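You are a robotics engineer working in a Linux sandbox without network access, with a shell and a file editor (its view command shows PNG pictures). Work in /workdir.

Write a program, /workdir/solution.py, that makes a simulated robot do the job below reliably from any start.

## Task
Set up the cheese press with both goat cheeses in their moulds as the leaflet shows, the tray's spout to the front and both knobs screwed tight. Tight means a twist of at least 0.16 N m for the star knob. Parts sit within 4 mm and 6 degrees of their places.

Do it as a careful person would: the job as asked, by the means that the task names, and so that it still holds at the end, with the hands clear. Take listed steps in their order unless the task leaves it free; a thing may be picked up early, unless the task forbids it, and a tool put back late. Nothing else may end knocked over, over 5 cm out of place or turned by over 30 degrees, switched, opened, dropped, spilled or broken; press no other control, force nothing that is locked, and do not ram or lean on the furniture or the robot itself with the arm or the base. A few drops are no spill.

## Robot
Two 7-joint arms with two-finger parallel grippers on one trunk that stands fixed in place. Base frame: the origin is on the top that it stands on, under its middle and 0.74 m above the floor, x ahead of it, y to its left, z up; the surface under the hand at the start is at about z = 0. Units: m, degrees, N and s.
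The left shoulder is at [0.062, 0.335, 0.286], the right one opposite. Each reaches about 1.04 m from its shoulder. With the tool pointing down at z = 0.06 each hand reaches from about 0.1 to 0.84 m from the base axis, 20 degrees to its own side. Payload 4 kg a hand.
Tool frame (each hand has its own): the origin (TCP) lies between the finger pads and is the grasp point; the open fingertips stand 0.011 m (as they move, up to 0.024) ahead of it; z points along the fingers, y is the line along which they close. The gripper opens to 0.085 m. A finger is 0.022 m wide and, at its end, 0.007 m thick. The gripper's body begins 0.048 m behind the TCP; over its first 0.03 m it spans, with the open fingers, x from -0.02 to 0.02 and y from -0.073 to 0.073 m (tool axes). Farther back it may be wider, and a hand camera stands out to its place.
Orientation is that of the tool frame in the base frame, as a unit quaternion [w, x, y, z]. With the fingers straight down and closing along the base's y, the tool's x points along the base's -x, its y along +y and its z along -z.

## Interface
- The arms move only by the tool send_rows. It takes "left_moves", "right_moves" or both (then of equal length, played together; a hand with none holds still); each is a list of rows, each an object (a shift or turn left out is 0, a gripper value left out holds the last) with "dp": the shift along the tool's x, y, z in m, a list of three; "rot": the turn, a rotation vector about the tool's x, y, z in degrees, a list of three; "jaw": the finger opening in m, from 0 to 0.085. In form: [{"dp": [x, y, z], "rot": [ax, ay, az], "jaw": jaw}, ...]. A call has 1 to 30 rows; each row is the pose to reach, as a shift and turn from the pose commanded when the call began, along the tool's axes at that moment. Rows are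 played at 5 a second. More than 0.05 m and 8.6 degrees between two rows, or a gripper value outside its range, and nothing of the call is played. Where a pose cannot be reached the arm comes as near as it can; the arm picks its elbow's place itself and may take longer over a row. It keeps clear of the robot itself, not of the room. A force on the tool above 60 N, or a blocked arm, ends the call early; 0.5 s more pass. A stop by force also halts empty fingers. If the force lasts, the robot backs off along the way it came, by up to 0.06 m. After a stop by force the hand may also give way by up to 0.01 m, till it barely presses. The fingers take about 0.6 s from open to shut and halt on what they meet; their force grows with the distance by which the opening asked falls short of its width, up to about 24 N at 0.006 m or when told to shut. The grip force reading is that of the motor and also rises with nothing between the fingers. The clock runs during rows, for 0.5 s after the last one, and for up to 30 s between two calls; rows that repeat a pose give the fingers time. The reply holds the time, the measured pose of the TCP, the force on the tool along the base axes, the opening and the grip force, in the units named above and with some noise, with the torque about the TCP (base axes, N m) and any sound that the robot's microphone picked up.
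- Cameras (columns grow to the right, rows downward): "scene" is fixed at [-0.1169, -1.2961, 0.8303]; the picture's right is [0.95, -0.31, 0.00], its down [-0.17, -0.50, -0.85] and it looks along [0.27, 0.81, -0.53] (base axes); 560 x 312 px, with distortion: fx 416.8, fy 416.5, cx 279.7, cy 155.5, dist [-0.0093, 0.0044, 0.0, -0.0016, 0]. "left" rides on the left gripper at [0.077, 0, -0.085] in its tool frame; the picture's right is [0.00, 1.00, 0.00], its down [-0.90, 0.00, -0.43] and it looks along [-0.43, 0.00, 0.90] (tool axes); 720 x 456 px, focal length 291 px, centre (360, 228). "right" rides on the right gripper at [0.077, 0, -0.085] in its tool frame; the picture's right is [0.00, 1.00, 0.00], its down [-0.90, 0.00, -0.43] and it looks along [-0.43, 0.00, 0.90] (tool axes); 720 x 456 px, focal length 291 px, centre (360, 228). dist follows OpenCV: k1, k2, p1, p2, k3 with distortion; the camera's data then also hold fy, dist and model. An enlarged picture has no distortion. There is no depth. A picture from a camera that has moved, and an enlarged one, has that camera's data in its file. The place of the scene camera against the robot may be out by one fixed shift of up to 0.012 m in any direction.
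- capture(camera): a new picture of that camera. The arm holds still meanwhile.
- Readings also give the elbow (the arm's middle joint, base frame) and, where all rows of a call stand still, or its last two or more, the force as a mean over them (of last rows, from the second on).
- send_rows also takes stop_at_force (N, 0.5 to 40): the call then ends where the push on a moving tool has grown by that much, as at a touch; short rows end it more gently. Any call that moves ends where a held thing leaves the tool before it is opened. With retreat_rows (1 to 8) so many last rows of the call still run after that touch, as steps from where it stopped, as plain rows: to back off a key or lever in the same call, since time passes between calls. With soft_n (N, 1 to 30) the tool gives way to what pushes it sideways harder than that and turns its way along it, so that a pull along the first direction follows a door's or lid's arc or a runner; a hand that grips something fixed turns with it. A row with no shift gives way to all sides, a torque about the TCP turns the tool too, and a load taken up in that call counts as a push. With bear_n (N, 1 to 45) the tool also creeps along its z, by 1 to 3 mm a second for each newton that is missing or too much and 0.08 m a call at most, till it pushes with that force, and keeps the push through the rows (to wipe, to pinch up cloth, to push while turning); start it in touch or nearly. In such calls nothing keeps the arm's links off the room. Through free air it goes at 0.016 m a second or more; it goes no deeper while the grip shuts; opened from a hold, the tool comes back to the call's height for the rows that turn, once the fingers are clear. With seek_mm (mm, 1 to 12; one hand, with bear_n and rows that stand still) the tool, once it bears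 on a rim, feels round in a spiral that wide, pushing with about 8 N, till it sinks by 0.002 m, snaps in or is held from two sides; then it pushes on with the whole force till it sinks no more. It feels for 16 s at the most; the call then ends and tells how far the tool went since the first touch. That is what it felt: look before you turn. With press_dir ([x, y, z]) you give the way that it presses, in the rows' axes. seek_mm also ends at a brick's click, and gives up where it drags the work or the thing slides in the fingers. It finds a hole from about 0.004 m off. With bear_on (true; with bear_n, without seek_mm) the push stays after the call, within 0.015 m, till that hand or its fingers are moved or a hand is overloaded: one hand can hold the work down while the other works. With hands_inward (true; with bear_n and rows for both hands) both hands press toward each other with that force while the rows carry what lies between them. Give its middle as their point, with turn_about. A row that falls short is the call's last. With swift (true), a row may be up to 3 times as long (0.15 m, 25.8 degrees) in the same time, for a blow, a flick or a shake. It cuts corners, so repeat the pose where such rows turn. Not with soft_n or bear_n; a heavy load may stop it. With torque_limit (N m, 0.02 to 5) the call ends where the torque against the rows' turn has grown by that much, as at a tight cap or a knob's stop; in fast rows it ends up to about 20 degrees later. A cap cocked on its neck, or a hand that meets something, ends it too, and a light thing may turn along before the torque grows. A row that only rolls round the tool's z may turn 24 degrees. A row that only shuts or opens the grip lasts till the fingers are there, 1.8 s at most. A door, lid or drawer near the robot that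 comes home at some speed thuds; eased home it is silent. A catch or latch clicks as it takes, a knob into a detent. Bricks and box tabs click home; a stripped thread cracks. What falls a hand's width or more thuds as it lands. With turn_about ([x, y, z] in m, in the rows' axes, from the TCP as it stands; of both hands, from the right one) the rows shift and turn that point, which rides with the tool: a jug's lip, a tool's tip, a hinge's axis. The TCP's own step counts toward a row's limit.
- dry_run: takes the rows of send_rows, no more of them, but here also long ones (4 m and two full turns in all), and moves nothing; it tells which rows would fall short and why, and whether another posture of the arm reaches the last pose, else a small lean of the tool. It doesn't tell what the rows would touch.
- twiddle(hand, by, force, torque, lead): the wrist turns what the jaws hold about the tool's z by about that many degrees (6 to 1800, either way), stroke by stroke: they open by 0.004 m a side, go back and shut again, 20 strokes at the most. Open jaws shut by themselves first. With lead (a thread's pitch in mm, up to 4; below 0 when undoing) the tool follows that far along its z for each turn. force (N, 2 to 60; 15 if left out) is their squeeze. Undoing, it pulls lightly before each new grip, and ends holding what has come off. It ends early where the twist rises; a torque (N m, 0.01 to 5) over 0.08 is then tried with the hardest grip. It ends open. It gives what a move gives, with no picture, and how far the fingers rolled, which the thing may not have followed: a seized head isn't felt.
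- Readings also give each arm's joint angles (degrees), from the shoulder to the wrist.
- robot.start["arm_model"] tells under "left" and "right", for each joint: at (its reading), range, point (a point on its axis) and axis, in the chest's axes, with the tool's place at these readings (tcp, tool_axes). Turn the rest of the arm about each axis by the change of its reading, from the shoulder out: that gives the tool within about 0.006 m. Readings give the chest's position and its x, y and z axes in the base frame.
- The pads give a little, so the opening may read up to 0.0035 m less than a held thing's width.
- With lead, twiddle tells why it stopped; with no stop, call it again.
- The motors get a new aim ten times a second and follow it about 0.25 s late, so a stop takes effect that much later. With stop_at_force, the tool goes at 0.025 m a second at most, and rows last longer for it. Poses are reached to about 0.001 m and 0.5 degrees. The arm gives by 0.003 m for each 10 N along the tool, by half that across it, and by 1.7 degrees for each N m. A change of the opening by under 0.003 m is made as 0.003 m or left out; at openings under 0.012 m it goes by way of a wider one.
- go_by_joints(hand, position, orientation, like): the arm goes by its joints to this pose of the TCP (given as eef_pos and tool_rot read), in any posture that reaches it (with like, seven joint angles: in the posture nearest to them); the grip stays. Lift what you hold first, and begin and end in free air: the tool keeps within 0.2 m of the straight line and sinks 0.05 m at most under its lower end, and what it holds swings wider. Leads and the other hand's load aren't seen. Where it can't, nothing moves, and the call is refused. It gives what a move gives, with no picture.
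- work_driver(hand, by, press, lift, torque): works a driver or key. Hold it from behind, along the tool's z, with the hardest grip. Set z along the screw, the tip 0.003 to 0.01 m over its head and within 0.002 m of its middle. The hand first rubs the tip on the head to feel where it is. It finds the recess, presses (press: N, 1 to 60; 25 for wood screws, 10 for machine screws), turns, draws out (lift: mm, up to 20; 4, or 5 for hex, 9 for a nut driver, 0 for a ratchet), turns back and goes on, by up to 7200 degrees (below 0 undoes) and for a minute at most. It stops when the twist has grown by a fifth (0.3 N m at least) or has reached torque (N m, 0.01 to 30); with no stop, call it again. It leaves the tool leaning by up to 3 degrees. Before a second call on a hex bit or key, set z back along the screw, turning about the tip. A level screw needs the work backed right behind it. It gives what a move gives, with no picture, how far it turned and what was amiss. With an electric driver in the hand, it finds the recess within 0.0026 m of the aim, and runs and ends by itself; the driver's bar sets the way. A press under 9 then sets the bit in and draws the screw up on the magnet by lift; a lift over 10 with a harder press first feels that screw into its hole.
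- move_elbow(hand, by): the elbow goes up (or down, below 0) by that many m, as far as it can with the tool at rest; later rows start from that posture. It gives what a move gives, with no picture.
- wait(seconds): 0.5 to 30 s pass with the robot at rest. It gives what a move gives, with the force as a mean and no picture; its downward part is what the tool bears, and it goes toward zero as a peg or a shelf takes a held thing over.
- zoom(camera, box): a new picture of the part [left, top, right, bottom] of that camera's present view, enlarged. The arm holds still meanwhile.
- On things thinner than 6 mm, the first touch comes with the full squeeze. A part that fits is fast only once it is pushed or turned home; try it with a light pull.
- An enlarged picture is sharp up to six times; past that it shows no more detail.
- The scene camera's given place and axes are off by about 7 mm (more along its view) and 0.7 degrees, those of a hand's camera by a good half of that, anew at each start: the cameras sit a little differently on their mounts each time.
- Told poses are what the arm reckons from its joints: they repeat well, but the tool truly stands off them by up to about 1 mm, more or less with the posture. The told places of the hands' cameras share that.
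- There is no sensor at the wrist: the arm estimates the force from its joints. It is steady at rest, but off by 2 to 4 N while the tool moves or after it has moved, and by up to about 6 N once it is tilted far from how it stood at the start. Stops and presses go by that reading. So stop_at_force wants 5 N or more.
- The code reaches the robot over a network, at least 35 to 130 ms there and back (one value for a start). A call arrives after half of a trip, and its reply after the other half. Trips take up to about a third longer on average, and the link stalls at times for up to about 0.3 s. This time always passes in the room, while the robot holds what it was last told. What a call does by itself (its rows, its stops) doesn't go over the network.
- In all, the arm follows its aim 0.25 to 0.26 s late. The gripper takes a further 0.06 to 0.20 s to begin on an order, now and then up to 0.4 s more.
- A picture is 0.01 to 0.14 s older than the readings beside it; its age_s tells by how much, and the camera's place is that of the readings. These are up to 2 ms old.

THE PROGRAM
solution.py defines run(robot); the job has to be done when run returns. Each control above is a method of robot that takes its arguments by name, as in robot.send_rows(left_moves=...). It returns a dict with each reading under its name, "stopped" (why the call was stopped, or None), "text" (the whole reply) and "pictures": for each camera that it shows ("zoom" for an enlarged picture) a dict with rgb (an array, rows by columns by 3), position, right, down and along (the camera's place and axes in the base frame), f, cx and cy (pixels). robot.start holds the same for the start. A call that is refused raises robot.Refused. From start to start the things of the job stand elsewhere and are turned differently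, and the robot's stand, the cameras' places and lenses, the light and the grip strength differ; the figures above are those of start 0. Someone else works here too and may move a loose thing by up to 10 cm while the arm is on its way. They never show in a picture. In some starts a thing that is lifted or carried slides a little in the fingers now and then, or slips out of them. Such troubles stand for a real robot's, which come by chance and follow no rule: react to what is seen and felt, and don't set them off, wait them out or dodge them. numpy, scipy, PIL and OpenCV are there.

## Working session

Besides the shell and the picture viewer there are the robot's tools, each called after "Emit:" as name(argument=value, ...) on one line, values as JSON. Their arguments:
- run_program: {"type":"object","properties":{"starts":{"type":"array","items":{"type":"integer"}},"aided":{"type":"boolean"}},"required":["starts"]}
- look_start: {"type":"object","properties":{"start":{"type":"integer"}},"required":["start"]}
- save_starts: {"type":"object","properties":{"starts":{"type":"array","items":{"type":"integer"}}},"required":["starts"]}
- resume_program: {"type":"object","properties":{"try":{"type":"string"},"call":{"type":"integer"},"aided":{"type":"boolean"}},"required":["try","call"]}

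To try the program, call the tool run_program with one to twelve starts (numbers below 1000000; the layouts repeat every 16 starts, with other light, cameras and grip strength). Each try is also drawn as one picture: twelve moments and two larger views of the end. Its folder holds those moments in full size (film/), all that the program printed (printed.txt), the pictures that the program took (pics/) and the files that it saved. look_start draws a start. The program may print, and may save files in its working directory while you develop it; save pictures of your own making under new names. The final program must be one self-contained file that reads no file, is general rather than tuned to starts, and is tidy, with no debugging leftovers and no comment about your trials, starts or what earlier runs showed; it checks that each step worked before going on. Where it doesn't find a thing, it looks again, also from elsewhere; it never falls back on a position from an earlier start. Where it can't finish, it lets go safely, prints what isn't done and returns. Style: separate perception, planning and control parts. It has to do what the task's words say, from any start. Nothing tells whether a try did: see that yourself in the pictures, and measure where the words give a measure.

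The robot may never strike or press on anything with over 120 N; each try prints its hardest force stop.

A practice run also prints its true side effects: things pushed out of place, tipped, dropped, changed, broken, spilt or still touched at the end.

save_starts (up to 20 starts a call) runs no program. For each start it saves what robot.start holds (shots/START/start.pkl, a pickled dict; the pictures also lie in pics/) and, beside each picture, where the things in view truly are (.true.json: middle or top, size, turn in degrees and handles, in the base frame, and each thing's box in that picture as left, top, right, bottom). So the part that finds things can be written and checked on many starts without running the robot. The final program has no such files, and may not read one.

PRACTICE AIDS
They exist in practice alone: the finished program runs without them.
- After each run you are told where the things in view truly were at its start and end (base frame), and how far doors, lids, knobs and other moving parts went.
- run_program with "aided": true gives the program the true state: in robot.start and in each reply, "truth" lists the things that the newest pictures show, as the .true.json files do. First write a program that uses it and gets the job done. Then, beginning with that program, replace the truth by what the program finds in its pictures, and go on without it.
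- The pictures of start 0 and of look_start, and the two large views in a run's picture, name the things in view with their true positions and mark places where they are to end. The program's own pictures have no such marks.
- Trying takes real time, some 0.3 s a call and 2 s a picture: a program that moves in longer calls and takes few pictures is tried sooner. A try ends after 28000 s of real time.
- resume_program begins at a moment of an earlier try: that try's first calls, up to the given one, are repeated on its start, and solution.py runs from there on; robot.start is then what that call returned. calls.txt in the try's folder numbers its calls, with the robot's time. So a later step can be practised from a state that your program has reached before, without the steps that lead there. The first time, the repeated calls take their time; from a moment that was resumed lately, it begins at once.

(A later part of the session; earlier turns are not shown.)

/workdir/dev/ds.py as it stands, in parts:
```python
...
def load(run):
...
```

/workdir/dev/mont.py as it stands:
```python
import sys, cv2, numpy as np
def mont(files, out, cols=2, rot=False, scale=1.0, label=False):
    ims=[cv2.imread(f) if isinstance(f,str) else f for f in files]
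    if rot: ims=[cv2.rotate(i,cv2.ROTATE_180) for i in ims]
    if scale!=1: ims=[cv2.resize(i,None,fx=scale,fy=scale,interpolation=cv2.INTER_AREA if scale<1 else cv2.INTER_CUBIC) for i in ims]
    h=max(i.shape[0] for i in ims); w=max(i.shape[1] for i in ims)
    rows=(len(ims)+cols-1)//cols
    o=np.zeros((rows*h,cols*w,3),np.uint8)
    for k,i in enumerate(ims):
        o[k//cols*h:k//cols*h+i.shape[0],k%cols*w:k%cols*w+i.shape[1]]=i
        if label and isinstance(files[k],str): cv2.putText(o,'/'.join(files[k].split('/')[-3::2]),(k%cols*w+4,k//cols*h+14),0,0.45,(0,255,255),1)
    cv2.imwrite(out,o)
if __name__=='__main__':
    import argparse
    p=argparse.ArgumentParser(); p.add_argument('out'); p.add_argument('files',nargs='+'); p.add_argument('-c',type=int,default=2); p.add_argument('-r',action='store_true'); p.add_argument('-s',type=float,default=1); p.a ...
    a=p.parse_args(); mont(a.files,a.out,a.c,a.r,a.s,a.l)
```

Emit:
run_program(starts=[0,1,3,10])

```text
start 0: the program ran to its end; ended at 388 s after 267 calls; force stops 0; side effects: press beam is still touched; picture: runs/013_start0/film.png
truly, at the start (base frame, m): press base middle [0.321, -0.188, 0.076], turned 87.0 degrees; whey tray middle [0.406, 0.039, 0.009], turned -100.0 degrees; drain plate middle [0.495, -0.209, 0.014], turned -12.0 degrees; cheese mould middle [0.209, 0.083, 0.028], turned 110.0 degrees; fresh goat cheese middle [0.186, -0.569, 0.027], turned -97.0 degrees; wooden follower middle [0.384, -0.409, 0.022], turned 27.0 degrees; cheese mould middle [0.289, 0.177, 0.028], turned -61.0 degrees; fresh goat cheese middle [0.3, -0.602, 0.027], turned -97.0 degrees; wooden follower middle [0.506, -0.45, 0.022], turned 32.0 degrees; press beam middle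 [0.127, -0.19, 0.009], turned -144.0 degrees; star knob middle [0.286, -0.401, 0.009], turned 161.0 degrees; star knob middle [0.202, -0.454, 0.009], turned -115.0 degrees; leaflet middle [0.612, 0.147, 0.133], turned -87.0 degrees
truly, at the end (base frame, m): press base middle [0.321, -0.188, 0.076], turned 87.0 degrees; whey tray middle [0.338, -0.189, 0.04], turned 87.0 degrees; drain plate middle [0.322, -0.188, 0.049], turned 87.0 degrees; cheese mould middle [0.324, -0.152, 0.069], turned 89.0 degrees; wooden follower middle [0.325, -0.152, 0.097], turned 99.0 degrees; cheese mould middle [0.321, -0.222, 0.069], turned 176.0 degrees; wooden follower middle [0.321, -0.223, 0.097], turned 88.0 degrees; press beam middle [0.321, -0.189, 0.187], turned -93.0 degrees; star knob middle [0.286, -0.401, 0.009], turned 161.0 degrees; star knob middle [0.202, -0.454, 0.009], turned -115.0 degrees; small cheese board middle [0.255, -0.597, 0.005], turned -97.0 degrees
the press is not in view
the press is not in view
the press is not in view
the press is not in view
the press is not in view
the press is not in view
the press is not in view
Not done: a beam could not be fitted

start 1: the program ran to its end; ended at 343 s after 248 calls; force stops 0; side effects: none; picture: runs/013_start1/film.png
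truly, at the start (base frame, m): press base middle [0.361, 0.196, 0.076], turned -132.0 degrees; whey tray middle [0.586, 0.309, 0.009], turned 107.0 degrees; drain plate middle [0.456, 0.509, 0.014], turned -58.0 degrees; cheese mould middle [0.642, 0.538, 0.028], turned -128.0 degrees; fresh goat cheese middle [0.195, -0.101, 0.027], turned -70.0 degrees; wooden follower middle [0.083, 0.049, 0.022], turned -18.0 degrees; cheese mould middle [0.772, 0.365, 0.028], turned -124.0 degrees; fresh goat cheese middle [0.247, -0.181, 0.027], turned -136.0 degrees; wooden follower middle [0.509, 0.039, 0.022], turned 178.0 degrees; press beam middle [0.253, 0.34, 0.009], turned -171.0 degrees; star knob middle [0.251, 0.01, 0.009], turned 140.0 degrees; star knob middle [0.165, 0.012, 0.009], turned 60.0 degrees; small cheese board middle [0.215, -0.149, 0.005], turned -136.0 degrees
truly, at the end (base frame, m): press base middle [0.361, 0.196, 0.076], turned -132.0 degrees; whey tray middle [0.349, 0.206, 0.04], turned -132.0 degrees; drain plate middle [0.361, 0.194, 0.049], turned -132.0 degrees; cheese mould middle [0.385, 0.22, 0.069], turned -124.0 degrees; wooden follower middle [0.384, 0.221, 0.097], turned -14.0 degrees; cheese mould middle [0.337, 0.168, 0.069], turned 135.0 degrees; wooden follower middle [0.336, 0.168, 0.097], turned -165.0 degrees; press beam middle [0.253, 0.34, 0.009], turned -171.0 degrees; star knob middle [0.251, 0.01, 0.009], turned 140.0 degrees; star knob middle [0.165, 0.012, 0.009], turned 60.0 degrees
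the right arm was stopped: stopped in row 13 (right hand): the arm was blocked (hand on something ou
the right camera could not be calibrated
the right camera could not be calibrated
the right camera could not be calibrated
the right camera could not be calibrated
the right camera could not be calibrated
the right camera could not be calibrated
the right camera could not be calibrated
the right camera could not be calibrated
Not done: a beam could not be fitted

start 3: the program ran to its end; ended at 436 s after 1059 calls; force stops 0; side effects: none; picture: runs/013_start3/film.png
truly, at the start (base frame, m): press base middle [0.409, -0.125, 0.076], turned -93.0 degrees; whey tray middle [0.448, 0.111, 0.009], turned -83.0 degrees; drain plate middle [0.189, -0.046, 0.014], turned -22.0 degrees; cheese mould middle [0.312, 0.103, 0.028], turned -124.0 degrees; fresh goat cheese middle [0.274, -0.543, 0.027], turned -98.0 degrees; wooden follower middle [0.537, -0.122, 0.022], turned 63.0 degrees; cheese mould middle [0.319, 0.212, 0.028], turned -97.0 degrees; fresh goat cheese middle [0.363, -0.555, 0.027], turned -98.0 degrees; wooden follower middle [0.602, -0.361, 0.022], turned 134.0 degrees; press beam middle [0.224, -0.257, 0.009], turned 110.0 degrees; star knob middle [0.453, -0.297, 0.009], turned -59.0 degrees; star knob middle [0.465, -0.43, 0.009], turned -125.0 degrees; leaflet middle [0.684, 0.16, 0.133], turned -81.0 degrees; small cheese board middle [0.318, -0.549, 0.005], turned -98.0 degrees
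truly, at the end (base frame, m): press base middle [0.408, -0.128, 0.076], turned -92.0 degrees; whey tray middle [0.392, -0.127, 0.04], turned -92.0 degrees; drain plate middle [0.408, -0.127, 0.049], turned -93.0 degrees; cheese mould middle [0.41, -0.092, 0.069], turned -127.0 degrees; fresh goat cheese middle [0.274, -0.543, 0.027], turned -98.0 degrees; wooden follower middle [0.537, -0.122, 0.022], turned 63.0 degrees; cheese mould middle [0.406, -0.162, 0.069], turned 144.0 degrees; fresh goat cheese middle [0.411, -0.091, 0.058], turned 22.0 degrees; wooden follower middle [0.602, -0.361, 0.022], turned 134.0 degrees; press beam middle [0.224, -0.257, 0.009], turned 110.0 degrees; star knob middle [0.453, -0.297, 0.009], turned -59.0 degrees; star knob middle [0.465, -0.43, 0.009], turned -125.0 degrees; leaflet middle [0.684, 0.16, 0.133], turned -81.0 degrees
the drain plate is no longer there
no cheese was found within reach
no cheese was found within reach
no cheese was found within reach
no cheese was found within reach
no cheese was found within reach
no cheese was found within reach
no cheese was found within reach
no cheese was found within reach
no cheese was found within reach
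no cheese was found within reach
no cheese was found within reach
no cheese was found within reach
no cheese was found within reach
no cheese was found within reach
Not done: a cheese could not be fitted

start 10: the program ran to its end; ended at 445 s after 377 calls; force stops 0; side effects: none; picture: runs/013_start10/film.png
truly, at the start (base frame, m): press base middle [0.571, -0.203, 0.076], turned 179.0 degrees; whey tray middle [0.494, -0.008, 0.009], turned 76.0 degrees; drain plate middle [0.225, 0.171, 0.014], turned 119.0 degrees; cheese mould middle [0.343, 0.201, 0.028], turned -80.0 degrees; fresh goat cheese middle [0.308, -0.546, 0.027], turned 29.0 degrees; wooden follower middle [0.31, -0.369, 0.022], turned -164.0 degrees; cheese mould middle [0.457, 0.247, 0.028], turned -36.0 degrees; fresh goat cheese middle [0.38, -0.593, 0.027], turned -112.0 degrees; wooden follower middle [0.569, -0.374, 0.022], turned -159.0 degrees; press beam middle [0.251, -0.042, 0.009], turned -26.0 degrees; star knob middle [0.272, -0.241, 0.009], turned 42.0 degrees; star knob middle [0.406, -0.375, 0.009], turned -104.0 degrees; leaflet middle [0.697, 0.161, 0.133], turned -86.0 degrees
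truly, at the end (base frame, m): press base middle [0.571, -0.203, 0.076], turned 179.0 degrees; whey tray middle [0.571, -0.187, 0.04], turned 178.0 degrees; drain plate middle [0.571, -0.205, 0.049], turned 178.0 degrees; cheese mould middle [0.605, -0.206, 0.069], turned -141.0 degrees; fresh goat cheese middle [0.308, -0.546, 0.027], turned 29.0 degrees; wooden follower middle [0.31, -0.369, 0.022], turned -164.0 degrees; cheese mould middle [0.536, -0.204, 0.069], turned -128.0 degrees; fresh goat cheese middle [0.38, -0.593, 0.027], turned -112.0 degrees; wooden follower middle [0.569, -0.374, 0.022], turned -159.0 degrees; press beam middle [0.251, -0.042, 0.009], turned -26.0 degrees; star knob middle [0.272, -0.241, 0.009], turned 42.0 degrees; star knob middle [0.406, -0.375, 0.009], turned -104.0 degrees; small cheese board middle [0.338, -0.576, 0.005], turned -112.0 degrees
the tray is no longer there
no cheese was found within reach
no cheese was found within reach
no cheese was found within reach
no cheese was found within reach
no cheese was found within reach
no cheese was found within reach
no cheese was found within reach
no cheese was found within reach
no cheese was found within reach
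no cheese was found within reach
no cheese was found within reach
no cheese was found within reach
no cheese was found within reach
no cheese was found within reach
no cheese was found within reach
no cheese was found within reach
Not done: a cheese could not be fitted
```

```bash
cd /workdir; cat > dev/lg.sh <<'E'
#!/bin/sh
# lg.sh run from to [width]: compact log between calls
awk -v a=$2 -v b=$3 '/^[0-9]+ t=/{n=$1} n>=a&&n<=b' runs/$1/log.txt | sed -e 's/ real=[0-9]*//' -e 's/send_rows/mv/' -e 's/np.float64//g' -e 's/, /,/g' -e "s/{'stop_at_force': /saf/" -e 's/n=0 *$//' -e 's/  */ /g' | grep -v "every row is in reach" | cut -c1-${4:-190}
E
chmod +x dev/lg.sh; grep -E "# (held|press|measure|insert|settle|calib|labels|SETB)" runs/013_start0/log.txt | sed 's/  */ /g' | cut -c1-120 | head -130
```

```text
 # labels -1 -0.02 0.08 0.27 0.38
 # labels -1 0.27 0.3 0.35 0.42
 # labels -1 0.27 0.31 0.34 0.42
 # press 0.8 1.0 [ 322.3 -187.8 -6.6] 87.48
 # calibrated press base 4 [ 3.45 3.55 -6.68 -0.07 -0.53 0.22 -3.48 9.28 -0.23 0. -0.06 -0.04 -0.07 0.07 -0.06 0.03 -0.0
 # press 0.36 1.0 [ 328.8 -189.1 0.1] 87.24
 # press 0.81 0.59 [ 320.7 -188.9 -0.8] 87.03
 # settle tray 0.77 [422.5 35.9 0. ] -99.8 [-0.2 0.3]
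 # held tray [0.72, 0.72, 0.71] 0.82 1.0 [-0.24 0.08 0.17] [-0.02 -0.08 0.07]
 # held tray [0.68, 0.67, 0.67] 0.82 1.0 [-0.05 0.21 -0.07] [-0.26 0.29 -0.02]
 # press 0.76 0.53 [ 321.3 -188.6 0.1] 87.15
 # held tray [0.71, 0.71, 0.69] 0.82 1.0 [-0.01 0.01 -0.03] [-0.02 -0.12 -0.03]
 # press 0.87 0.16 [ 320.9 -188.8 -0.1] 87.16
 # insert tray True 0.1 [0.1 1.1]
 # press 0.76 0.75 [ 320.6 -188.8 -0.4] 87.17
 # measure tray 0.73 1.0 1.0 [-0. -0.4 -1.8] [-0.6 -0. 0.1]
 # press 0.73 0.87 [ 320.7 -188.8 -0.7] 87.05
 # settle drain plate 0.75 [ 494.7 -208.9 0. ] 168.0 [0.1 0.2]
 # held drain plate [0.74, 0.74, 0.74] 0.71 0.91 [0.03 0.22 0.02] [-0.23 0.11 0.11]
 # held drain plate [0.67, 0.67, 0.68] 0.73 0.9 [ 1.48 -0.05 0.24] [ 0.11 -0.08 -0.09]
 # press 0.82 0.44 [ 320.9 -188.8 -0.3] 87.12
 # measure tray 0.82 0.56 1.0 [ 0. -0. -0.2] [ 0. -0. 0.1]
 # held drain plate [0.69, 0.68, 0.69] 0.71 0.9 [-1.78 -0.03 -0.26] [-0.03 0.14 -0.03]
 # press 0.75 0.57 [ 320.8 -188.6 -0. ] 87.09
 # measure tray 0.78 0.41 0.0 [ 0.1 0.1 -0. ] [ 0. 0. -0.]
 # insert drain plate True 0.0 [-0.1 -0.2]
 # press 0.81 0.93 [ 321.3 -189.1 -0.6] 87.09
 # measure drain plate 0.74 0.9 1.0 [-0.1 -0.1 -0.2] [-0.7 0.1 -0.1]
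 # press 0.81 0.07 [ 320.9 -188.3 0. ] 87.14
 # settle mould 0.71 [209.7 82.9 0. ] -0.0 [0. 0.3]
 # held mould [0.68, 0.68, 0.68] 0.93 1.0 [-0.56 0.28 0.09] [-0.26 -0.79 -0.01]
 # held mould [0.67, 0.67, 0.67] 0.93 1.0 [0.03 0.05 0.03] [-0.09 0.22 -0.01]
 # press 0.79 0.63 [ 321.2 -188.7 -0.1] 87.1
 # measure drain plate 0.74 0.53 1.0 [ 0. -0.4 -0. ] [-0.1 -0. 0.1]
 # held mould [0.68, 0.68, 0.68] 0.93 1.0 [ 0.85 0.03 -0.3 ] [-0. 0.81 -0. ]
 # press 0.78 0.41 [ 321. -188.7 -0.1] 87.08
 # measure drain plate 0.65 0.19 1.0 [-0.3 0.1 0. ] [-0.1 -0. -0.2]
 # insert mould True 0.3 [0.3 0.1]
 # press 0.73 0.78 [ 321. -188.9 0. ] 87.06
 # measure mould 0.83 0.85 1.0 [ 0.3 0.1 -0.7] [ 1.1 -0.5 0. ]
 # press 0.95 0.01 [ 321. -188.5 -0.1] 87.15
 # settle mould 0.72 [289.5 176.7 0. ] -0.0 [-0.1 0.4]
 # held mould [0.69, 0.69, 0.69] 0.93 1.0 [-0.47 0.07 0.04] [ 0.04 -1.08 -0. ]
 # held mould [0.69, 0.68, 0.68] 0.93 0.89 [-0. 0.07 0.09] [-0.02 0.18 -0. ]
 # press 0.78 0.54 [ 321.1 -189.1 -0.1] 87.12
 # measure drain plate 0.7 0.39 1.0 [-0.2 -0.3 0. ] [-0. 0. -0.]
 # held mould [0.68, 0.68, 0.68] 0.93 0.94 [ 0.38 -0.03 -0.2 ] [0.04 0.24 0. ]
 # press 0.74 0.36 [ 321.1 -188.9 -0.2] 87.19
 # measure drain plate 0.59 0.19 1.0 [0.4 0.1 0. ] [-0.1 0.1 0.3]
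 # insert mould True 0.1 [ 0.5 -0.6]
 # press 0.72 0.65 [ 321. -189. -0.5] 87.14
 # measure mould 0.81 0.85 1.0 [-0.1 1.1 -0.9] [ 1. -0.3 0. ]
 # press 0.0 0.0 [ 321. -189. 0.] 87.14
 # settle cheese 0.68 [ 299.4 -603.2 10. ] -0.0 [-0.3 -0.5]
 # held cheese [0.69, 0.7, 0.69] 0.86 1.0 [-1.65 0.19 1.53] [-0.24 -1.34 -0.01]
 # held cheese [0.64, 0.64, 0.64] 0.86 1.0 [-0.01 -0.01 0.08] [-0.01 -0.07 -0. ]
 # press 0.72 0.5 [ 320.9 -188.8 0.1] 87.03
 # measure mould 0.77 0.62 1.0 [-0.2 -0.7 0.1] [ 0.2 -0.1 -0. ]
 # held cheese [0.7, 0.7, 0.7] 0.86 1.0 [-0.11 0. 0.01] [ 0.02 -0.19 0. ]
 # press 0.7 0.42 [ 321.5 -188.6 -0.1] 87.03
 # measure mould 0.66 0.55 1.0 [ 0.1 0.6 -0.1] [-0. -0. 0.]
 # insert cheese False -0.3 [0.1 0.1]
 # press 0.69 0.6 [ 321. -188.6 -0.5] 87.0
 # measure cheese 0.71 0.29 1.0 [ 2.2 -2.4 -0.5] [0.1 0.2 0. ]
 # press 0.75 0.06 [ 321.1 -189.3 -0.3] 87.04
 # settle cheese 0.69 [ 186.2 -569.5 10. ] -0.0 [ 0.2 -0.4]
 # held cheese [0.69, 0.71, 0.71] 0.87 1.0 [-1.95 0.15 1.38] [-0.12 -1.41 -0. ]
 # held cheese [0.41, 0.72, 0.74] 0.87 1.0 [-0.06 -0.06 5.31] [0.06 0.18 0. ]
 # press 0.66 0.59 [ 321.3 -188.8 -0.7] 87.01
 # measure mould 0.75 0.61 1.0 [-0.1 -0.5 -0.1] [0.1 0. 0. ]
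 # held cheese [0.72, 0.72, 0.72] 0.87 1.0 [-0.04 -0.02 0.07] [0.02 0.02 0. ]
 # press 0.61 0.52 [ 321.3 -188.7 -0.2] 87.0
 # measure mould 0.66 0.56 0.85 [-0.9 -0.1 -0. ] [-0.1 -0.1 -0. ]
 # insert cheese False -0.3 [-0.4 0.1]
 # press 0.67 0.65 [ 321.2 -188.6 -0.4] 87.05
 # measure cheese 0.71 0.3 1.0 [1.7 0.1 0.1] [ 0. 0.1 -0. ]
 # press 0.66 0.41 [ 321.3 -189.3 0.1] 87.05
 # press 0.88 0.02 [ 321.1 -189.6 -0.1] 87.12
 # press 0.66 0.41 [ 321.3 -189.2 -0.2] 87.07
 # settle follower 0.77 [ 383.4 -409.4 0. ] 0.0 [-0.3 0.2]
 # held follower [0.75, 0.75, 0.75] 0.62 0.95 [-0.07 0.2 -0.3 ] [-0.04 -0.07 -0. ]
 # held follower [0.63, 0.62, 0.6] 0.63 1.0 [ 0.22 -0.09 -0.26] [ 0.12 0.03 -0. ]
 # press 0.71 0.44 [ 320.8 -188.8 -0.4] 86.96
 # measure mould 0.76 0.62 1.0 [ 0. 1.2 -0. ] [-0. -0.1 -0. ]
 # held follower [0.59, 0.6, 0.59] 0.63 1.0 [0.14 0.15 0.01] [-0.09 0.14 0. ]
 # press 0.73 0.41 [ 321.2 -188.5 -0.1] 86.95
 # measure mould 0.74 0.56 1.0 [0. 0.6 0.1] [ 0. -0. -0.]
 # insert follower True 0.2 [ 0.6 -0.4]
 # press 0.76 0.52 [ 321.2 -188.9 -0.3] 86.96
 # measure follower 0.63 0.64 1.0 [-1. -0.9 -0.2] [-1. 0.6 0. ]
 # press 0.85 0.02 [ 322. -188.7 -0.1] 86.91
 # settle follower 0.78 [ 505.9 -450. 0. ] 0.0 [-0.2 0.2]
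 # held follower [0.68, 0.69, 0.69] 0.63 0.83 [ 0.35 0.21 -0.18] [-0.01 -0.04 -0. ]
 # held follower [0.51, 0.5, 0.55] 0.63 1.0 [ 0.83 0.11 -0.57] [-0.08 0.48 -0. ]
 # press 0.72 0.53 [ 320.9 -188.8 -0.4] 87.01
 # measure mould 0.74 0.61 1.0 [ 0.2 -0.4 -0. ] [0.2 0. 0. ]
 # held follower [0.57, 0.56, 0.57] 0.63 1.0 [-0.73 -0.03 0.34] [-0.01 -0.55 0. ]
 # press 0.71 0.48 [ 321.2 -188.7 -0.4] 87.05
 # measure mould 0.72 0.56 1.0 [-0.3 -0.1 0.1] [ 0.2 -0. -0. ]
 # insert follower True 0.2 [ 0.3 -0.3]
 # press 0.72 0.55 [ 321.1 -188.9 -0.1] 87.04
 # measure follower 0.63 0.64 1.0 [-1.1 -1.1 -0.2] [-0.8 0.4 0. ]
 # press 0.68 0.64 [ 329.1 -194.6 8.5] 86.78
 # calibrated press base 4 [ 0.31 2.57 10.35 -0.4 0.22 -0.28 0.32 -0.12 0.04 -0.12 0.07 -0.02 -0. -0.07 -0.25 0.02 -0.11
 # press 0.69 0.64 [ 321.3 -188.6 0.4] 87.1
 # press 0.67 0.3 [ 320.9 -189. 0.5] 87.13
 # settle beam 0.91 [ 126.4 -190.1 0. ] 35.9 [-0.7 0.2]
 # held beam [0.88, 0.88, 0.88] 0.74 0.75 [-0.31 0.11 0.23] [ 0.06 -0.32 0.1 ]
 # held beam [0.62, 0.84, 0.84] 0.81 1.0 [-0.05 -0.01 4.52] [ 0.12 0.09 -0.01]
 # press 0.88 0.07 [ 321.3 -188.4 0. ] 87.06
 # SETBACK the press is not in view
 # held beam [0.85, 0.85, 0.85] 0.81 1.0 [ 0.02 -0.01 0.02] [ 0.05 -0.02 -0. ]
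 # press 0.87 0.07 [ 321.4 -188.6 -0.3] 87.07
 # SETBACK the press is not in view
 # held beam [0.84, 0.84, 0.84] 0.81 1.0 [-0.01 -0.02 -0.04] [ 0.04 0.03 -0.01]
 # press 0.89 0.07 [ 321.4 -188.4 -0.1] 87.1
 # SETBACK the press is not in view
 # held beam [0.84, 0.85, 0.84] 0.81 1.0 [-0. -0.01 -0. ] [ 0.05 -0. 0. ]
 # press 0.89 0.07 [ 321.3 -188.4 0.1] 87.08
 # SETBACK the press is not in view
 # held beam [0.84, 0.84, 0.84] 0.81 0.92 [ 0. -0.01 0.02] [ 0.03 -0.01 -0. ]
 # press 0.88 0.07 [ 321.4 -188.3 -0. ] 87.09
 # SETBACK the press is not in view
 # held beam [0.84, 0.84, 0.84] 0.81 0.95 [-0.02 -0.01 -0.04] [ 0.04 0.04 -0. ]
 # press 0.88 0.07 [ 321.2 -188.4 -0.1] 87.08
 # SETBACK the press is not in view
 # held beam [0.84, 0.83, 0.83] 0.81 0.92 [0.03 0.01 0.07] [ 0.01 -0.06 0.01]
 # press 0.85 0.07 [ 321.5 -188.3 -0.1] 87.08
 # SETBACK the press is not in view
```

```bash
cd /workdir; grep -n -B12 -m1 "SETBACK the right arm" runs/013_start1/log.txt | cut -c1-420; grep "calibrated" runs/013_start1/log.txt | cut -c1-200; echo; grep -B5 -m1 "SETBACK no cheese" runs/013_start3/log.txt | cut -c1-520;  echo; grep -B5 -m1 "SETBACK no cheese" runs/013_start10/log.txt | cut -c1-520; grep "# press" runs/013_start3/log.txt | cut -c1-80 | head -40 | paste - -
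```

```text
166-   # measure drain plate 0.66 0.17 0.5 [ 0.4 -0.1  0.1] [-0.1  0.   0. ]
167-109 t=161.9 real=512 send_rows l n=2  p=[339.0, 168.7, 106.0] F=[-1.1, 0.0, 0.4] T=0.01 w=0.0568 g=31.4 j=[25, 21, -7, 126, 5, 33, 66]
168-110 t=162.9 real=516 send_rows l n=2  p=[339.0, 168.7, 105.9] F=[-0.7, 0.7, 0.4] T=0.01 w=0.0568 g=31.5 j=[25, 21, -7, 126, 5, 33, 67]
169-111 t=163.9 real=520 send_rows l n=2  p=[338.0, 168.7, 105.6] F=[0.6, -0.4, 0.7] T=0.01 w=0.0568 g=31.1 j=[25, 21, -7, 126, 5, 33, 67]
170-112 t=165.5 real=527 send_rows l n=6 {'stop_at_force': 6} p=[338.3, 168.0, 96.0] F=[-0.4, 0.2, 1.9] T=-0.03 w=0.0568 g=31.8 j=[25, 23, -7, 126, 6, 31, 66] stopped in row 5 (left hand): the force on the tool changed by as much as was asked; the commanded pose now lies on the row's line, as far along as the tool got
171-   # insert mould True 0.3 [-0.2 -0.8]
172-113 t=166.7 real=532 send_rows l n=2  p=[338.4, 168.0, 96.0] F=[0.0, 0.3, 1.4] T=-0.05 w=0.07 g=0.0 j=[25, 23, -7, 126, 6, 31, 66]
173-114 t=168.2 real=536 send_rows l n=5  p=[338.3, 168.4, 188.7] F=[0.1, -0.4, -2.0] T=0.02 w=0.07 g=0.0 j=[22, 12, -9, 118, 2, 51, 69]
174-115 t=168.2 real=537 capture l n=0 
175-   # press 0.71 0.61 [360.8 195.6  -0.2] -132.01
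176-   # measure mould 0.8 0.86 1.0 [ 0.8  0.4 -0.6] [-0.  -1.2  0. ]
177-116 t=172.5 real=547 send_rows r n=20  p=[256.6, -483.2, 424.6] F=[-1.6, 0.4, 0.8] T=0.19 w=0.0853 g=0.1 j=[10, -11, 42, 92, 3, 98, -11] stops so far: 1 stopped in row 13 (right hand): the arm was blocked (hand on something outside); the commanded pose is now the measured one
178:   # SETBACK the right arm was stopped: stopped in row 13 (right hand): the arm was blocked (hand on something outside); the commanded pose is now the measured one
   # calibrated press base 4 [ 2.24 -0.02 -3.82 -0.03  0.09  0.34 -1.6   0.57 -0.41  0.03 -0.03 -0.1  -0.02 -0.07  0.07  0.05  0.14 -0.06 -0.07 -0.04  0.08] 0.263686232211192
   # SETBACK the right camera could not be calibrated
   # SETBACK the right camera could not be calibrated
   # SETBACK the right camera could not be calibrated
   # SETBACK the right camera could not be calibrated
   # SETBACK the right camera could not be calibrated
   # SETBACK the right camera could not be calibrated
   # SETBACK the right camera could not be calibrated
   # SETBACK the right camera could not be calibrated

275 t=313.2 real=1107 dry_run r n=17  right hand would fall short: row 9 (row 9: joint 1 at its end (1 is at the shoulder); short by 0.019 m and 0.0 degrees; another posture of the arm reaches the last pose)
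276 t=313.2 real=1108 dry_run r n=17  right hand would fall short: row 9 (row 9: joint 1 at its end (1 is at the shoulder); short by 0.019 m and 0.0 degrees; another posture of the arm reaches the last pose)
277 t=313.2 real=1109 dry_run r n=17  right hand would fall short: row 9 (row 9: joint 1 at its end (1 is at the shoulder); short by 0.019 m and 0.0 degrees; another posture of the arm reaches the last pose)
278 t=313.2 real=1110 dry_run r n=17  right hand would fall short: row 9 (row 9: joint 1 at its end (1 is at the shoulder); short by 0.019 m and 0.0 degrees; another posture of the arm reaches the last pose)
279 t=313.2 real=1112 dry_run r n=17  right hand would fall short: row 9 (row 9: joint 1 at its end (1 is at the shoulder); short by 0.012 m and 0.0 degrees; another posture of the arm reaches the last pose)
   # SETBACK no cheese was found within reach

150 t=218.4 real=688 dry_run r n=17  every row is in reach
151 t=221.4 real=692 send_rows r n=7  p=[306.9, -545.9, 188.9] F=[1.4, 0.7, -0.5] T=0.03 w=0.0703 g=0.1 j=[-44, 12, -3, 118, 1, 50, -4]
152 t=221.4 real=694 capture r n=0 
   # press 0.91 0.04 [ 568.7 -204.2    0.6] 178.7
   # scene [('leaf', 699, 160, -86, 0.65), ('pres', 569, -205, 179, 0.77), ('foll', 568, -376, 0, 0.8), ('beam', 250, -44, 154, 0.93), ('chee', 379, -593, 0, 0.94), ('knob', 405, -374, 15, 0.91), ('chee', 307, -546, 0, 0.7), ('foll', 308, -367, 0, 0.74), ('knob', 282, -240, 43, 0.87)] [0.1 2. ]
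   # SETBACK no cheese was found within reach
   # press 0.84 0.99 [ 401.9 -125.8   -3.6] -92.92	   # press 0.84 0.99 [ 409.  -125.1   -0.1] -92.94
   # press 0.82 0.78 [ 409.  -124.3    0. ] -92.98	   # press 0.74 0.61 [ 408.9 -125.4   -0.2] -92.98
   # press 0.87 0.18 [ 408.9 -124.5    0. ] -92.94	   # press 0.86 0.22 [ 409.2 -125.3   -0.1] -92.97
   # press 0.87 0.18 [ 408.9 -125.2   -0. ] -92.94	   # press 0.86 0.18 [ 408.9 -125.5    0. ] -92.96
   # press 0.85 0.18 [ 409.1 -125.7   -0. ] -93.04	   # press 0.87 0.18 [ 407.6 -126.5    0.2] -92.3
   # press 0.87 0.18 [ 407.7 -126.7   -0.1] -92.32	   # press 0.77 0.59 [ 407.3 -127.6   -0.3] -92.38
   # press 0.75 0.62 [ 407.5 -127.7    0.1] -92.39	   # press 0.86 0.18 [ 407.7 -128.1   -0.3] -92.32
   # press 0.84 0.78 [ 407.7 -127.9    0.2] -92.36	   # press 0.74 0.81 [ 407.3 -128.1   -0.1] -92.35
   # press 0.72 0.81 [ 407.3 -128.1   -0.1] -92.36	   # press 0.71 0.83 [ 407.  -127.3   -0.2] -92.34
   # press 0.79 0.5 [ 407.1 -128.    -0.4] -92.4	   # press 0.72 0.53 [ 407.3 -127.8   -0.3] -92.43
   # press 0.77 0.93 [ 407.2 -127.8   -0.6] -92.34	   # press 0.7 0.44 [ 406.8 -127.2    0.7] -92.48
   # press 0.79 0.6 [ 407.4 -128.2   -0. ] -92.29	   # press 0.76 0.39 [ 407.8 -128.2   -0. ] -92.4
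   # press 0.74 0.77 [ 407.6 -127.7    0. ] -92.32	   # press 0.69 0.14 [ 407.3 -127.7    0.1] -92.38
   # press 0.76 0.51 [ 407.9 -127.7    0. ] -92.31	   # press 0.75 0.35 [ 407.7 -128.    -0.1] -92.27
   # press 0.67 0.66 [ 407.3 -127.7   -0.1] -92.2	   # press 0.0 0.0 [ 407.3 -127.7    0. ] -92.2
   # press 0.7 0.48 [ 407.6 -128.1    0. ] -92.3	   # press 0.69 0.41 [ 407.7 -128.    -0.1] -92.34
   # press 0.71 0.59 [ 407.4 -127.8   -0.4] -92.38	
```

```bash
cd /workdir; dev/lg.sh 013_start3 36 66 200; echo; dev/lg.sh 013_start10 135 150 250; dev/lg.sh 013_start1 116 119 250; ls runs/013_start1 runs/013_start1/film; grep -h "fall short" runs/013_start*/log.txt | sed 's/.*dry_run//; s/[0-9.]* m and [0-9.]*//; s/rows* [0-9, ]*//g; s/n=[0-9]*//' | cut -c1-150 | sort | uniq -c | sort -rn | head
```

```text
36 t=82.7 mv r n=3 p=[467.9,87.1,42.0] F=[1.2,-1.8,-3.0] T=-0.24 w=0.078 g=29.6 j=[-110,-64,-123,74,-53,69,86]
37 t=82.7 capture r 
 # held tray [0.72,0.71,0.71] 0.94 1.0 [-0.29 -0.14 0.04] [0.16 0.5 0.11]
39 t=87.8 mv r n=20 p=[297.6,-145.6,193.6] F=[0.7,-0.9,-1.9] T=0.06 w=0.078 g=29.1 j=[-83,-27,-95,120,-31,61,90]
40 t=87.8 capture r 
 # held tray [0.75,0.76,0.76] 0.94 1.0 [-0.02 0.03 0.05] [-0.1 -0.16 -0.06]
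 # press 0.74 0.61 [ 408.9 -125.4 -0.2] -92.98
41 t=90.0 mv r n=6 p=[407.0,-152.4,193.1] F=[-2.4,0.8,-3.9] T=-0.04 w=0.078 g=29.8 j=[-109,-35,-108,105,-36,67,100]
42 t=92.0 mv r n=7 p=[407.6,-152.0,63.8] F=[-1.4,1.2,-2.1] T=0.11 w=0.078 g=29.7 j=[-117,-46,-120,115,-52,51,112]
43 t=92.0 capture r 
 # held tray [0.57,0.7,0.7] 0.94 1.0 [-0.41 -0.03 2.27] [ 0.01 -3.09 -0.01]
 # press 0.87 0.18 [ 408.9 -124.5 0. ] -92.94
44 t=93.6 mv r n=3 p=[408.1,-149.7,63.3] F=[2.5,2.4,-0.9] T=0.18 w=0.078 g=29.4 j=[-119,-45,-122,116,-54,51,116]
45 t=94.6 mv r n=2 p=[408.9,-150.2,62.1] F=[1.4,6.5,2.2] T=0.13 w=0.078 g=29.6 j=[-119,-45,-122,116,-55,50,116]
46 t=95.6 mv r n=2 p=[407.9,-149.9,62.0] F=[3.8,10.0,0.5] T=0.18 w=0.078 g=29.2 j=[-119,-45,-122,116,-54,51,116]
47 t=96.7 mv r n=7 saf6} p=[407.7,-150.2,61.5] F=[1.2,-0.9,-1.3] T=0.01 w=0.078 g=29.7 j=[-119,-46,-122,116,-54,51,116] stopped in row 3 (right hand): the force on the tool changed by as much as was a
 # insert tray True 12.7 [0.1 1.4]
48 t=97.8 mv r n=2 p=[407.5,-149.4,63.5] F=[0.9,4.5,-3.7] T=-0.08 w=0.078 g=29.7 j=[-119,-45,-122,116,-54,51,116]
49 t=97.8 capture r 
 # held tray [0.67,0.67,0.66] 0.94 1.0 [ 0.01 -0.04 -0.02] [0.05 0.07 0.02]
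 # press 0.86 0.22 [ 409.2 -125.3 -0.1] -92.97
50 t=99.1 mv r n=2 p=[407.7,-150.2,64.6] F=[2.1,10.8,-4.0] T=-0.13 w=0.078 g=28.7 j=[-119,-45,-122,116,-54,51,116]
51 t=99.1 capture r 
 # held tray [0.69,0.69,0.68] 0.94 1.0 [-0.01 -0.02 -0.03] [-0.08 -0. 0.01]
 # press 0.87 0.18 [ 408.9 -125.2 -0. ] -92.94
52 t=100.4 mv r n=2 p=[408.5,-151.4,64.2] F=[-0.3,10.4,0.8] T=-0.14 w=0.078 g=29.2 j=[-119,-45,-122,116,-54,50,116]
53 t=101.4 mv r n=2 p=[408.0,-151.1,64.0] F=[0.7,14.8,5.8] T=-0.03 w=0.078 g=29.7 j=[-119,-45,-122,116,-54,51,115]
54 t=102.4 mv r n=2 p=[408.5,-151.0,62.4] F=[-0.7,18.2,7.6] T=0.01 w=0.078 g=29.2 j=[-119,-45,-122,116,-55,50,116]
55 t=103.5 mv r n=7 saf6} p=[408.3,-151.2,60.9] F=[-1.7,0.3,-2.6] T=-0.05 w=0.078 g=29.5 j=[-119,-45,-122,116,-55,50,116] stopped in row 3 (right hand): the force on the tool changed by as much as was
 # insert tray True 12.1 [0.6 1. ]
56 t=104.5 mv r n=2 p=[407.2,-150.3,64.5] F=[0.3,3.2,-6.4] T=-0.13 w=0.078 g=29.9 j=[-119,-45,-122,116,-54,51,116]
57 t=104.5 capture r 
 # held tray [0.69,0.7,0.69] 0.94 1.0 [-0. 0.02 0.01] [-0.03 -0. -0.01]
 # press 0.86 0.18 [ 408.9 -125.5 0. ] -92.96
58 t=105.9 mv r n=2 p=[408.1,-150.8,63.5] F=[0.5,5.1,-1.8] T=-0.06 w=0.078 g=29.6 j=[-119,-45,-122,116,-54,50,116]
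59 t=106.9 mv r n=2 p=[408.3,-150.3,62.3] F=[-0.7,6.9,0.2] T=0.02 w=0.078 g=29.5 j=[-120,-45,-122,116,-55,51,116]
60 t=107.9 mv r n=2 p=[408.0,-150.5,62.1] F=[-0.1,8.8,1.1] T=0.09 w=0.078 g=29.7 j=[-119,-45,-122,116,-55,51,116]
61 t=109.0 mv r n=7 saf6} p=[408.6,-150.7,60.7] F=[-0.7,0.5,-3.0] T=0.03 w=0.078 g=29.3 j=[-120,-46,-122,115,-54,51,116] stopped in row 3 (right hand): the force on the tool changed by as much as was 
 # insert tray True 11.9 [0.9 1.8]
62 t=110.0 mv r n=2 p=[407.0,-150.7,64.1] F=[0.7,4.1,-3.8] T=0.04 w=0.078 g=29.6 j=[-119,-45,-122,116,-55,51,116]
63 t=110.0 capture r 
 # held tray [0.69,0.69,0.69] 0.94 1.0 [-0. -0.01 -0.02] [-0.06 -0.02 -0.01]
 # press 0.85 0.18 [ 409.1 -125.7 -0. ] -93.04
64 t=111.4 mv r n=2 p=[407.3,-151.6,63.3] F=[-0.1,9.0,-0.5] T=-0.17 w=0.078 g=29.3 j=[-119,-45,-122,116,-54,50,116]
65 t=112.4 mv r n=2 p=[407.8,-151.2,63.4] F=[-0.8,14.7,2.9] T=-0.25 w=0.078 g=29.4 j=[-119,-45,-122,116,-55,50,116]
66 t=113.4 mv r n=2 p=[408.3,-152.5,61.9] F=[-3.5,17.2,6.9] T=-0.32 w=0.078 g=30.0 j=[-119,-45,-122,116,-54,50,116]

135 t=203.5 mv r n=2 p=[535.8,-204.4,95.0] F=[1.8,1.1,-1.1] T=0.16 w=0.0703 g=0.0 j=[5,40,-15,93,12,50,-56]
136 t=205.1 mv r n=5 p=[535.6,-204.3,189.4] F=[0.9,-0.1,-0.2] T=-0.06 w=0.0703 g=0.0 j=[4,33,-16,86,9,64,-54]
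137 t=205.1 capture r 
 # press 0.66 0.68 [ 569.8 -204.4 -0. ] 178.58
 # measure mould 0.81 0.85 1.0 [ 0.1 0.8 -0.8] [ 0.9 -0.3 0. ]
139 t=209.7 mv r n=15 p=[305.3,-542.5,188.8] F=[0.8,0.3,-1.3] T=0.07 w=0.0703 g=0.1 j=[-42,11,-2,118,0,50,-4]
140 t=209.7 capture r 
 # press 0.91 0.04 [ 569. -203.6 0.4] 178.7
 # scene [('leaf',699,160,-86,0.65),('pres',570,-204,179,0.77),('foll',568,-376,0,0.8),('beam',250,-44,154,0.93),('chee',379,-593,0,0.94),('knob',405,-374,16,0.92),('chee',307,-546,0,0.72),('foll',308,-367,0,0.74),('knob',282,-240,43,0.87)] [0.1 2. ]
142 t=212.5 mv r n=7 p=[378.7,-593.4,188.5] F=[0.9,0.1,0.7] T=0.05 w=0.0703 g=0.0 j=[-43,22,-4,103,2,56,-7]
143 t=212.5 capture r 
 # press 0.7 0.16 [ 568.7 -205.1 0.9] 178.61
 # scene [('leaf',699,160,-86,0.65),('pres',569,-205,179,0.77),('foll',568,-376,0,0.8),('beam',250,-44,154,0.93),('chee',379,-593,0,0.72),('knob',405,-374,16,0.92),('chee',307,-546,0,0.78),('foll',308,-367,0,0.74),('knob',282,-240,43,0.87)] [0.1 2. ]
145 t=215.4 mv r n=7 p=[306.7,-545.0,188.6] F=[0.5,0.7,-1.4] T=0.04 w=0.0703 g=0.0 j=[-44,12,-4,118,1,51,-5]
146 t=215.4 capture r 
 # press 0.91 0.04 [ 568.9 -204.1 0.5] 178.74
 # scene [('leaf',699,160,-86,0.65),('pres',569,-205,179,0.77),('foll',568,-376,0,0.8),('beam',250,-44,154,0.93),('chee',379,-593,0,0.95),('knob',405,-374,16,0.91),('chee',307,-546,0,0.67),('foll',308,-367,0,0.74),('knob',282,-240,43,0.87)] [0.1 2. ]
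148 t=218.4 mv r n=7 p=[378.8,-593.2,188.8] F=[0.2,0.1,-0.9] T=0.2 w=0.0703 g=0.1 j=[-42,22,-3,103,1,55,-6]
149 t=218.4 capture r 
 # press 0.67 0.16 [ 568.6 -205.5 1. ] 178.6
 # scene [('leaf',699,160,-86,0.65),('pres',569,-205,179,0.77),('foll',568,-376,0,0.8),('beam',250,-44,154,0.93),('chee',379,-593,0,0.7),('knob',405,-374,16,0.91),('chee',307,-546,0,0.77),('foll',308,-367,0,0.74),('knob',282,-240,43,0.87)] [0.1 2. ]
116 t=172.5 mv r n=20 p=[256.6,-483.2,424.6] F=[-1.6,0.4,0.8] T=0.19 w=0.0853 g=0.1 j=[10,-11,42,92,3,98,-11] stops so far: 1 stopped in row 13 (right hand): the arm was blocked (hand on something outside); the commanded pose is now the measured one
 # SETBACK the right arm was stopped: stopped in row 13 (right hand): the arm was blocked (hand on something outside); the commanded pose is now the measured one
118 t=176.4 mv l n=12 p=[195.3,-99.9,189.2] F=[0.8,0.2,0.4] T=-0.06 w=0.07 g=0.1 j=[62,27,-16,95,8,59,10] stops so far: 1
119 t=176.4 capture l 
 # press 0.79 0.07 [360.8 195. -0.2] -132.1
 # scene [('leaf',831,197,-139,0.97),('pres',361,196,-132,0.74),('beam',252,337,9,0.91),('knob',251,10,20,0.83),('knob',164,12,0,0.75),('foll',507,40,0,0.8),('foll',82,49,0,0.83),('chee',195,-101,0,0.73),('chee',247,-181,0,0.77)] [-1.5 1.3]
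runs/013_start1:
calls.txt
film
film.png
log.txt
pics
printed.txt
solution.py
start.pkl

runs/013_start1/film:
00_0s.png
01_23s.png
02_49s.png
03_66s.png
04_90s.png
05_109s.png
06_139s.png
07_166s.png
08_210s.png
09_246s.png
10_307s.png
11_343s.png
    843  r   right hand would fall short: (: joint 1 at its end (1 is at the shoulder); short by  degrees; another posture of the arm reaches the last pose)
      9  r   right hand would fall short: (: joint 6, 7 at its end (1 is at the shoulder); short by  degrees; another posture of the arm reaches the last pose
```

View /workdir/runs/013_start1/film.png

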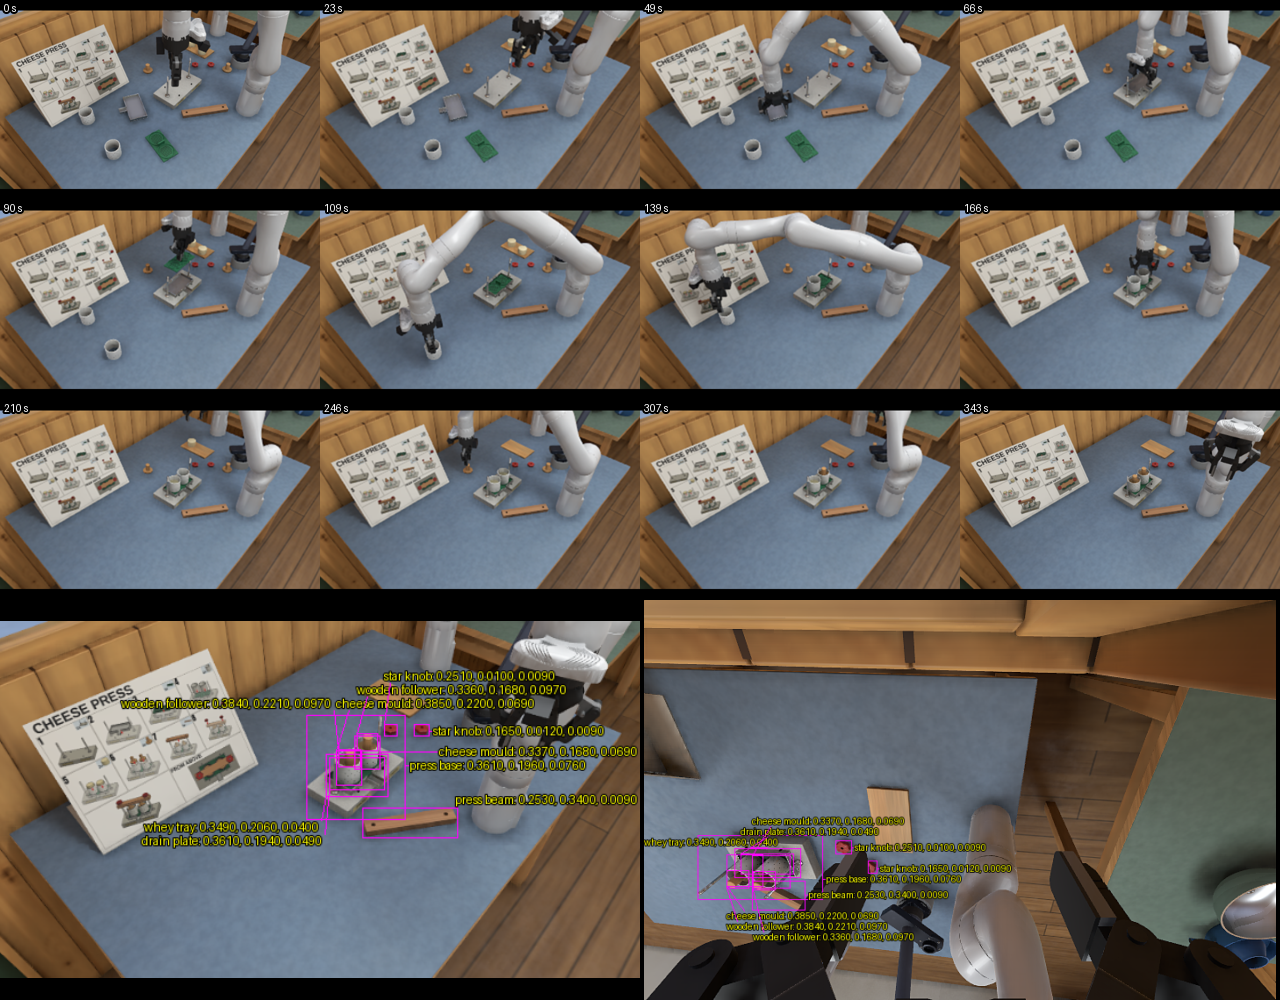

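```bash
cd /workdir; ls runs/013_start3/film runs/013_start3/pics | head -40 | tr '\n' ' '; grep -E "^[0-9]+ .*send_rows r" runs/013_start3/log.txt | sed 's/ t=.*n=/ n=/; s/F=.*j=/j=/' | head -14;  python3 -c "
import pickle;s=pickle.load(open('runs/013_start3/start.pkl','rb'));print(s['right_joint angles'],s['arm_model']['right'])
for k in range(16):
    s=pickle.load(open(f'shots/{k}/start.pkl','rb'));print(k,s['left_joint angles'],s['right_joint angles'])"; python3 dev/mont.py dev/a.png -c 2 -s 1.5 runs/013_start3/film/02*.png runs/013_start3/film/03*.png
```

```text
runs/013_start3/film: 00_0s.png 01_29s.png 02_56s.png 03_77s.png 04_99s.png 05_123s.png 06_160s.png 07_201s.png 08_252s.png 09_303s.png 10_372s.png 11_436s.png  runs/013_start3/pics: 0003.pkl 0006.pkl 0009.pkl 000_left.json 000_left.png 000_right.json 000_right.png 000_scene.json 000_scene.png 0014.pkl 0017.pkl 0019.pkl 0021.pkl 0023.pkl 0027.pkl 0029.pkl 0037.pkl 0040.pkl 0043.pkl 0049.pkl 004_right.json 004_right.png 0051.pkl 0057.pkl 0063.pkl 2 n=14  p=[560.3, -330.5, 360.1] j=[-28, 37, -62, 61, 33, 98, 97]
5 n=17  p=[270.0, -483.2, 359.1] j=[-89, -9, -43, 102, -6, 84, 71]
8 n=29  p=[195.3, -119.5, 210.0] j=[-45, -17, -83, 125, -20, 58, 150]
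13 n=25  p=[634.5, -39.2, 209.1] j=[-136, -65, -101, 41, -65, 102, 25]
16 n=18  p=[410.3, -129.3, 208.7] j=[-105, -39, -102, 101, -40, 74, 142]
18 n=14  p=[447.9, -221.1, 301.4] j=[-116, -45, -80, 90, -45, 96, 79]
20 n=8  p=[364.5, -65.5, 199.8] j=[-94, -65, -73, 102, -61, 100, 34]
22 n=13  p=[409.6, -129.9, 290.0] j=[-104, -52, -73, 92, -51, 102, -44]
26 n=30  p=[463.2, 86.6, 188.2] j=[-110, -54, -118, 66, -46, 84, 80]
28 n=7  p=[467.0, 87.1, 42.0] j=[-111, -64, -124, 74, -53, 70, 86]
30 n=2  p=[467.4, 88.0, 42.4] j=[-111, -64, -124, 73, -53, 70, 86]
31 n=9 {'stop_at_force': 8} p=[466.8, 87.2, 17.1] j=[-111, -66, -125, 75, -55, 67, 88]
32 n=2  p=[468.2, 87.5, 17.0] j=[-111, -66, -125, 75, -55, 67, 88]
33 n=2  p=[467.2, 88.1, 17.9] j=[-111, -66, -125, 74, -54, 67, 87]
[-45.7, 37.2, -87.1, 91.0, 37.2, 87.4, 137.4] {'at': [-45.65, 37.19, -87.08, 91.02, 37.18, 87.4, 137.38], 'range': [[-175.0, 175.0], [-126.0, 126.0], [-175.0, 175.0], [2.0, 145.0], [-175.0, 175.0], [-117.0, 117.0], [-175.0, 175.0]], 'point': [[0.06, -0.33, -0.1283], [0.0562, -0.3338, 0.0], [0.1405, -0.4291, 0.1676], [0.2261, -0.5162, 0.3391], [0.3759, -0.3713, 0.3336], [0.4537, -0.2995, 0.3288], [0.4536, -0.2994, 0.1614]], 'axis': [[0.0, 0.0, 1.0], [0.7151, 0.699, 0.0], [-0.4225, 0.4322, -0.7966], [-0.5197, 0.6045, 0.6037], [-0.7349, -0.6767, 0.0449], [-0.6774, 0.7357, -0.0001], [-0.0004, -0.0002, 1.0]], 'slides': [False, False, False, False, False, False, False], 'tcp': [0.4537, -0.2993, 0.0193], 'tool_axes': [[-1.0, -0.0003, -0.0004], [-0.0003, 1.0, 0.0002], [0.0004, 0.0002, -1.0]]}
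0 [19.3, 34.7, -20.1, 51.4, 11.3, 95.5, 145.0] [-42.6, 29.5, -79.1, 82.5, 28.9, 91.1, 145.8]
1 [11.0, 10.7, 40.2, 89.8, -6.9, 82.0, -150.2] [52.0, 28.3, 0.9, 78.8, -0.5, 72.9, 129.0]
2 [-40.9, 35.5, -75.7, 96.7, 35.3, 76.2, 138.7] [-0.6, 20.9, -37.8, 90.0, 13.2, 73.5, 141.0]
3 [-4.2, 15.6, -36.7, 85.6, 9.4, 81.8, 147.1] [-45.7, 37.2, -87.1, 91.0, 37.2, 87.4, 137.4]
4 [-11.3, 20.3, -50.0, 87.9, 15.7, 79.1, 140.0] [-43.6, 29.5, -80.0, 82.9, 29.1, 91.2, 145.8]
5 [-30.3, 24.3, -58.1, 84.8, 20.8, 82.3, 151.5] [-29.5, 22.3, -71.3, 89.1, 21.2, 83.8, 137.3]
6 [15.1, 4.9, 38.4, 94.0, -3.0, 82.2, -156.4] [49.8, 24.2, 0.8, 74.4, -0.3, 81.4, 131.0]
7 [19.9, 23.2, -20.1, 74.1, 7.8, 84.1, 140.7] [-38.1, 35.2, -80.0, 86.6, 34.7, 87.0, 138.1]
8 [-17.9, 27.3, 27.7, 77.5, -12.6, 78.2, -134.5] [48.2, 24.9, -0.9, 81.2, 0.4, 73.9, 130.9]
9 [-19.5, 22.0, -61.8, 85.7, 19.4, 83.8, 137.2] [-4.2, 20.2, -40.1, 92.5, 13.7, 72.2, 141.7]
10 [-4.8, 11.2, -30.8, 87.6, 5.8, 82.8, 153.7] [-26.8, 31.4, -64.6, 83.9, 28.5, 82.5, 141.7]
11 [0.9, 16.5, 35.4, 98.1, -10.1, 68.5, -143.0] [46.9, 22.2, 0.1, 82.4, 0.0, 75.4, 133.2]
12 [-0.7, 22.6, -37.8, 94.2, 14.7, 68.3, 139.5] [-13.5, 15.9, -47.3, 85.0, 11.7, 84.1, 146.0]
13 [-5.9, 14.1, -36.6, 85.3, 8.5, 83.3, 149.0] [-41.2, 39.8, -84.3, 92.8, 39.8, 84.1, 133.7]
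14 [4.6, 22.9, -34.2, 89.1, 13.3, 72.0, 139.1] [-44.3, 38.6, -86.6, 92.3, 38.6, 86.1, 135.5]
15 [-32.1, 27.7, -81.7, 87.5, 27.4, 88.4, 130.5] [-7.4, 19.9, -42.1, 94.7, 14.0, 70.8, 142.3]
```

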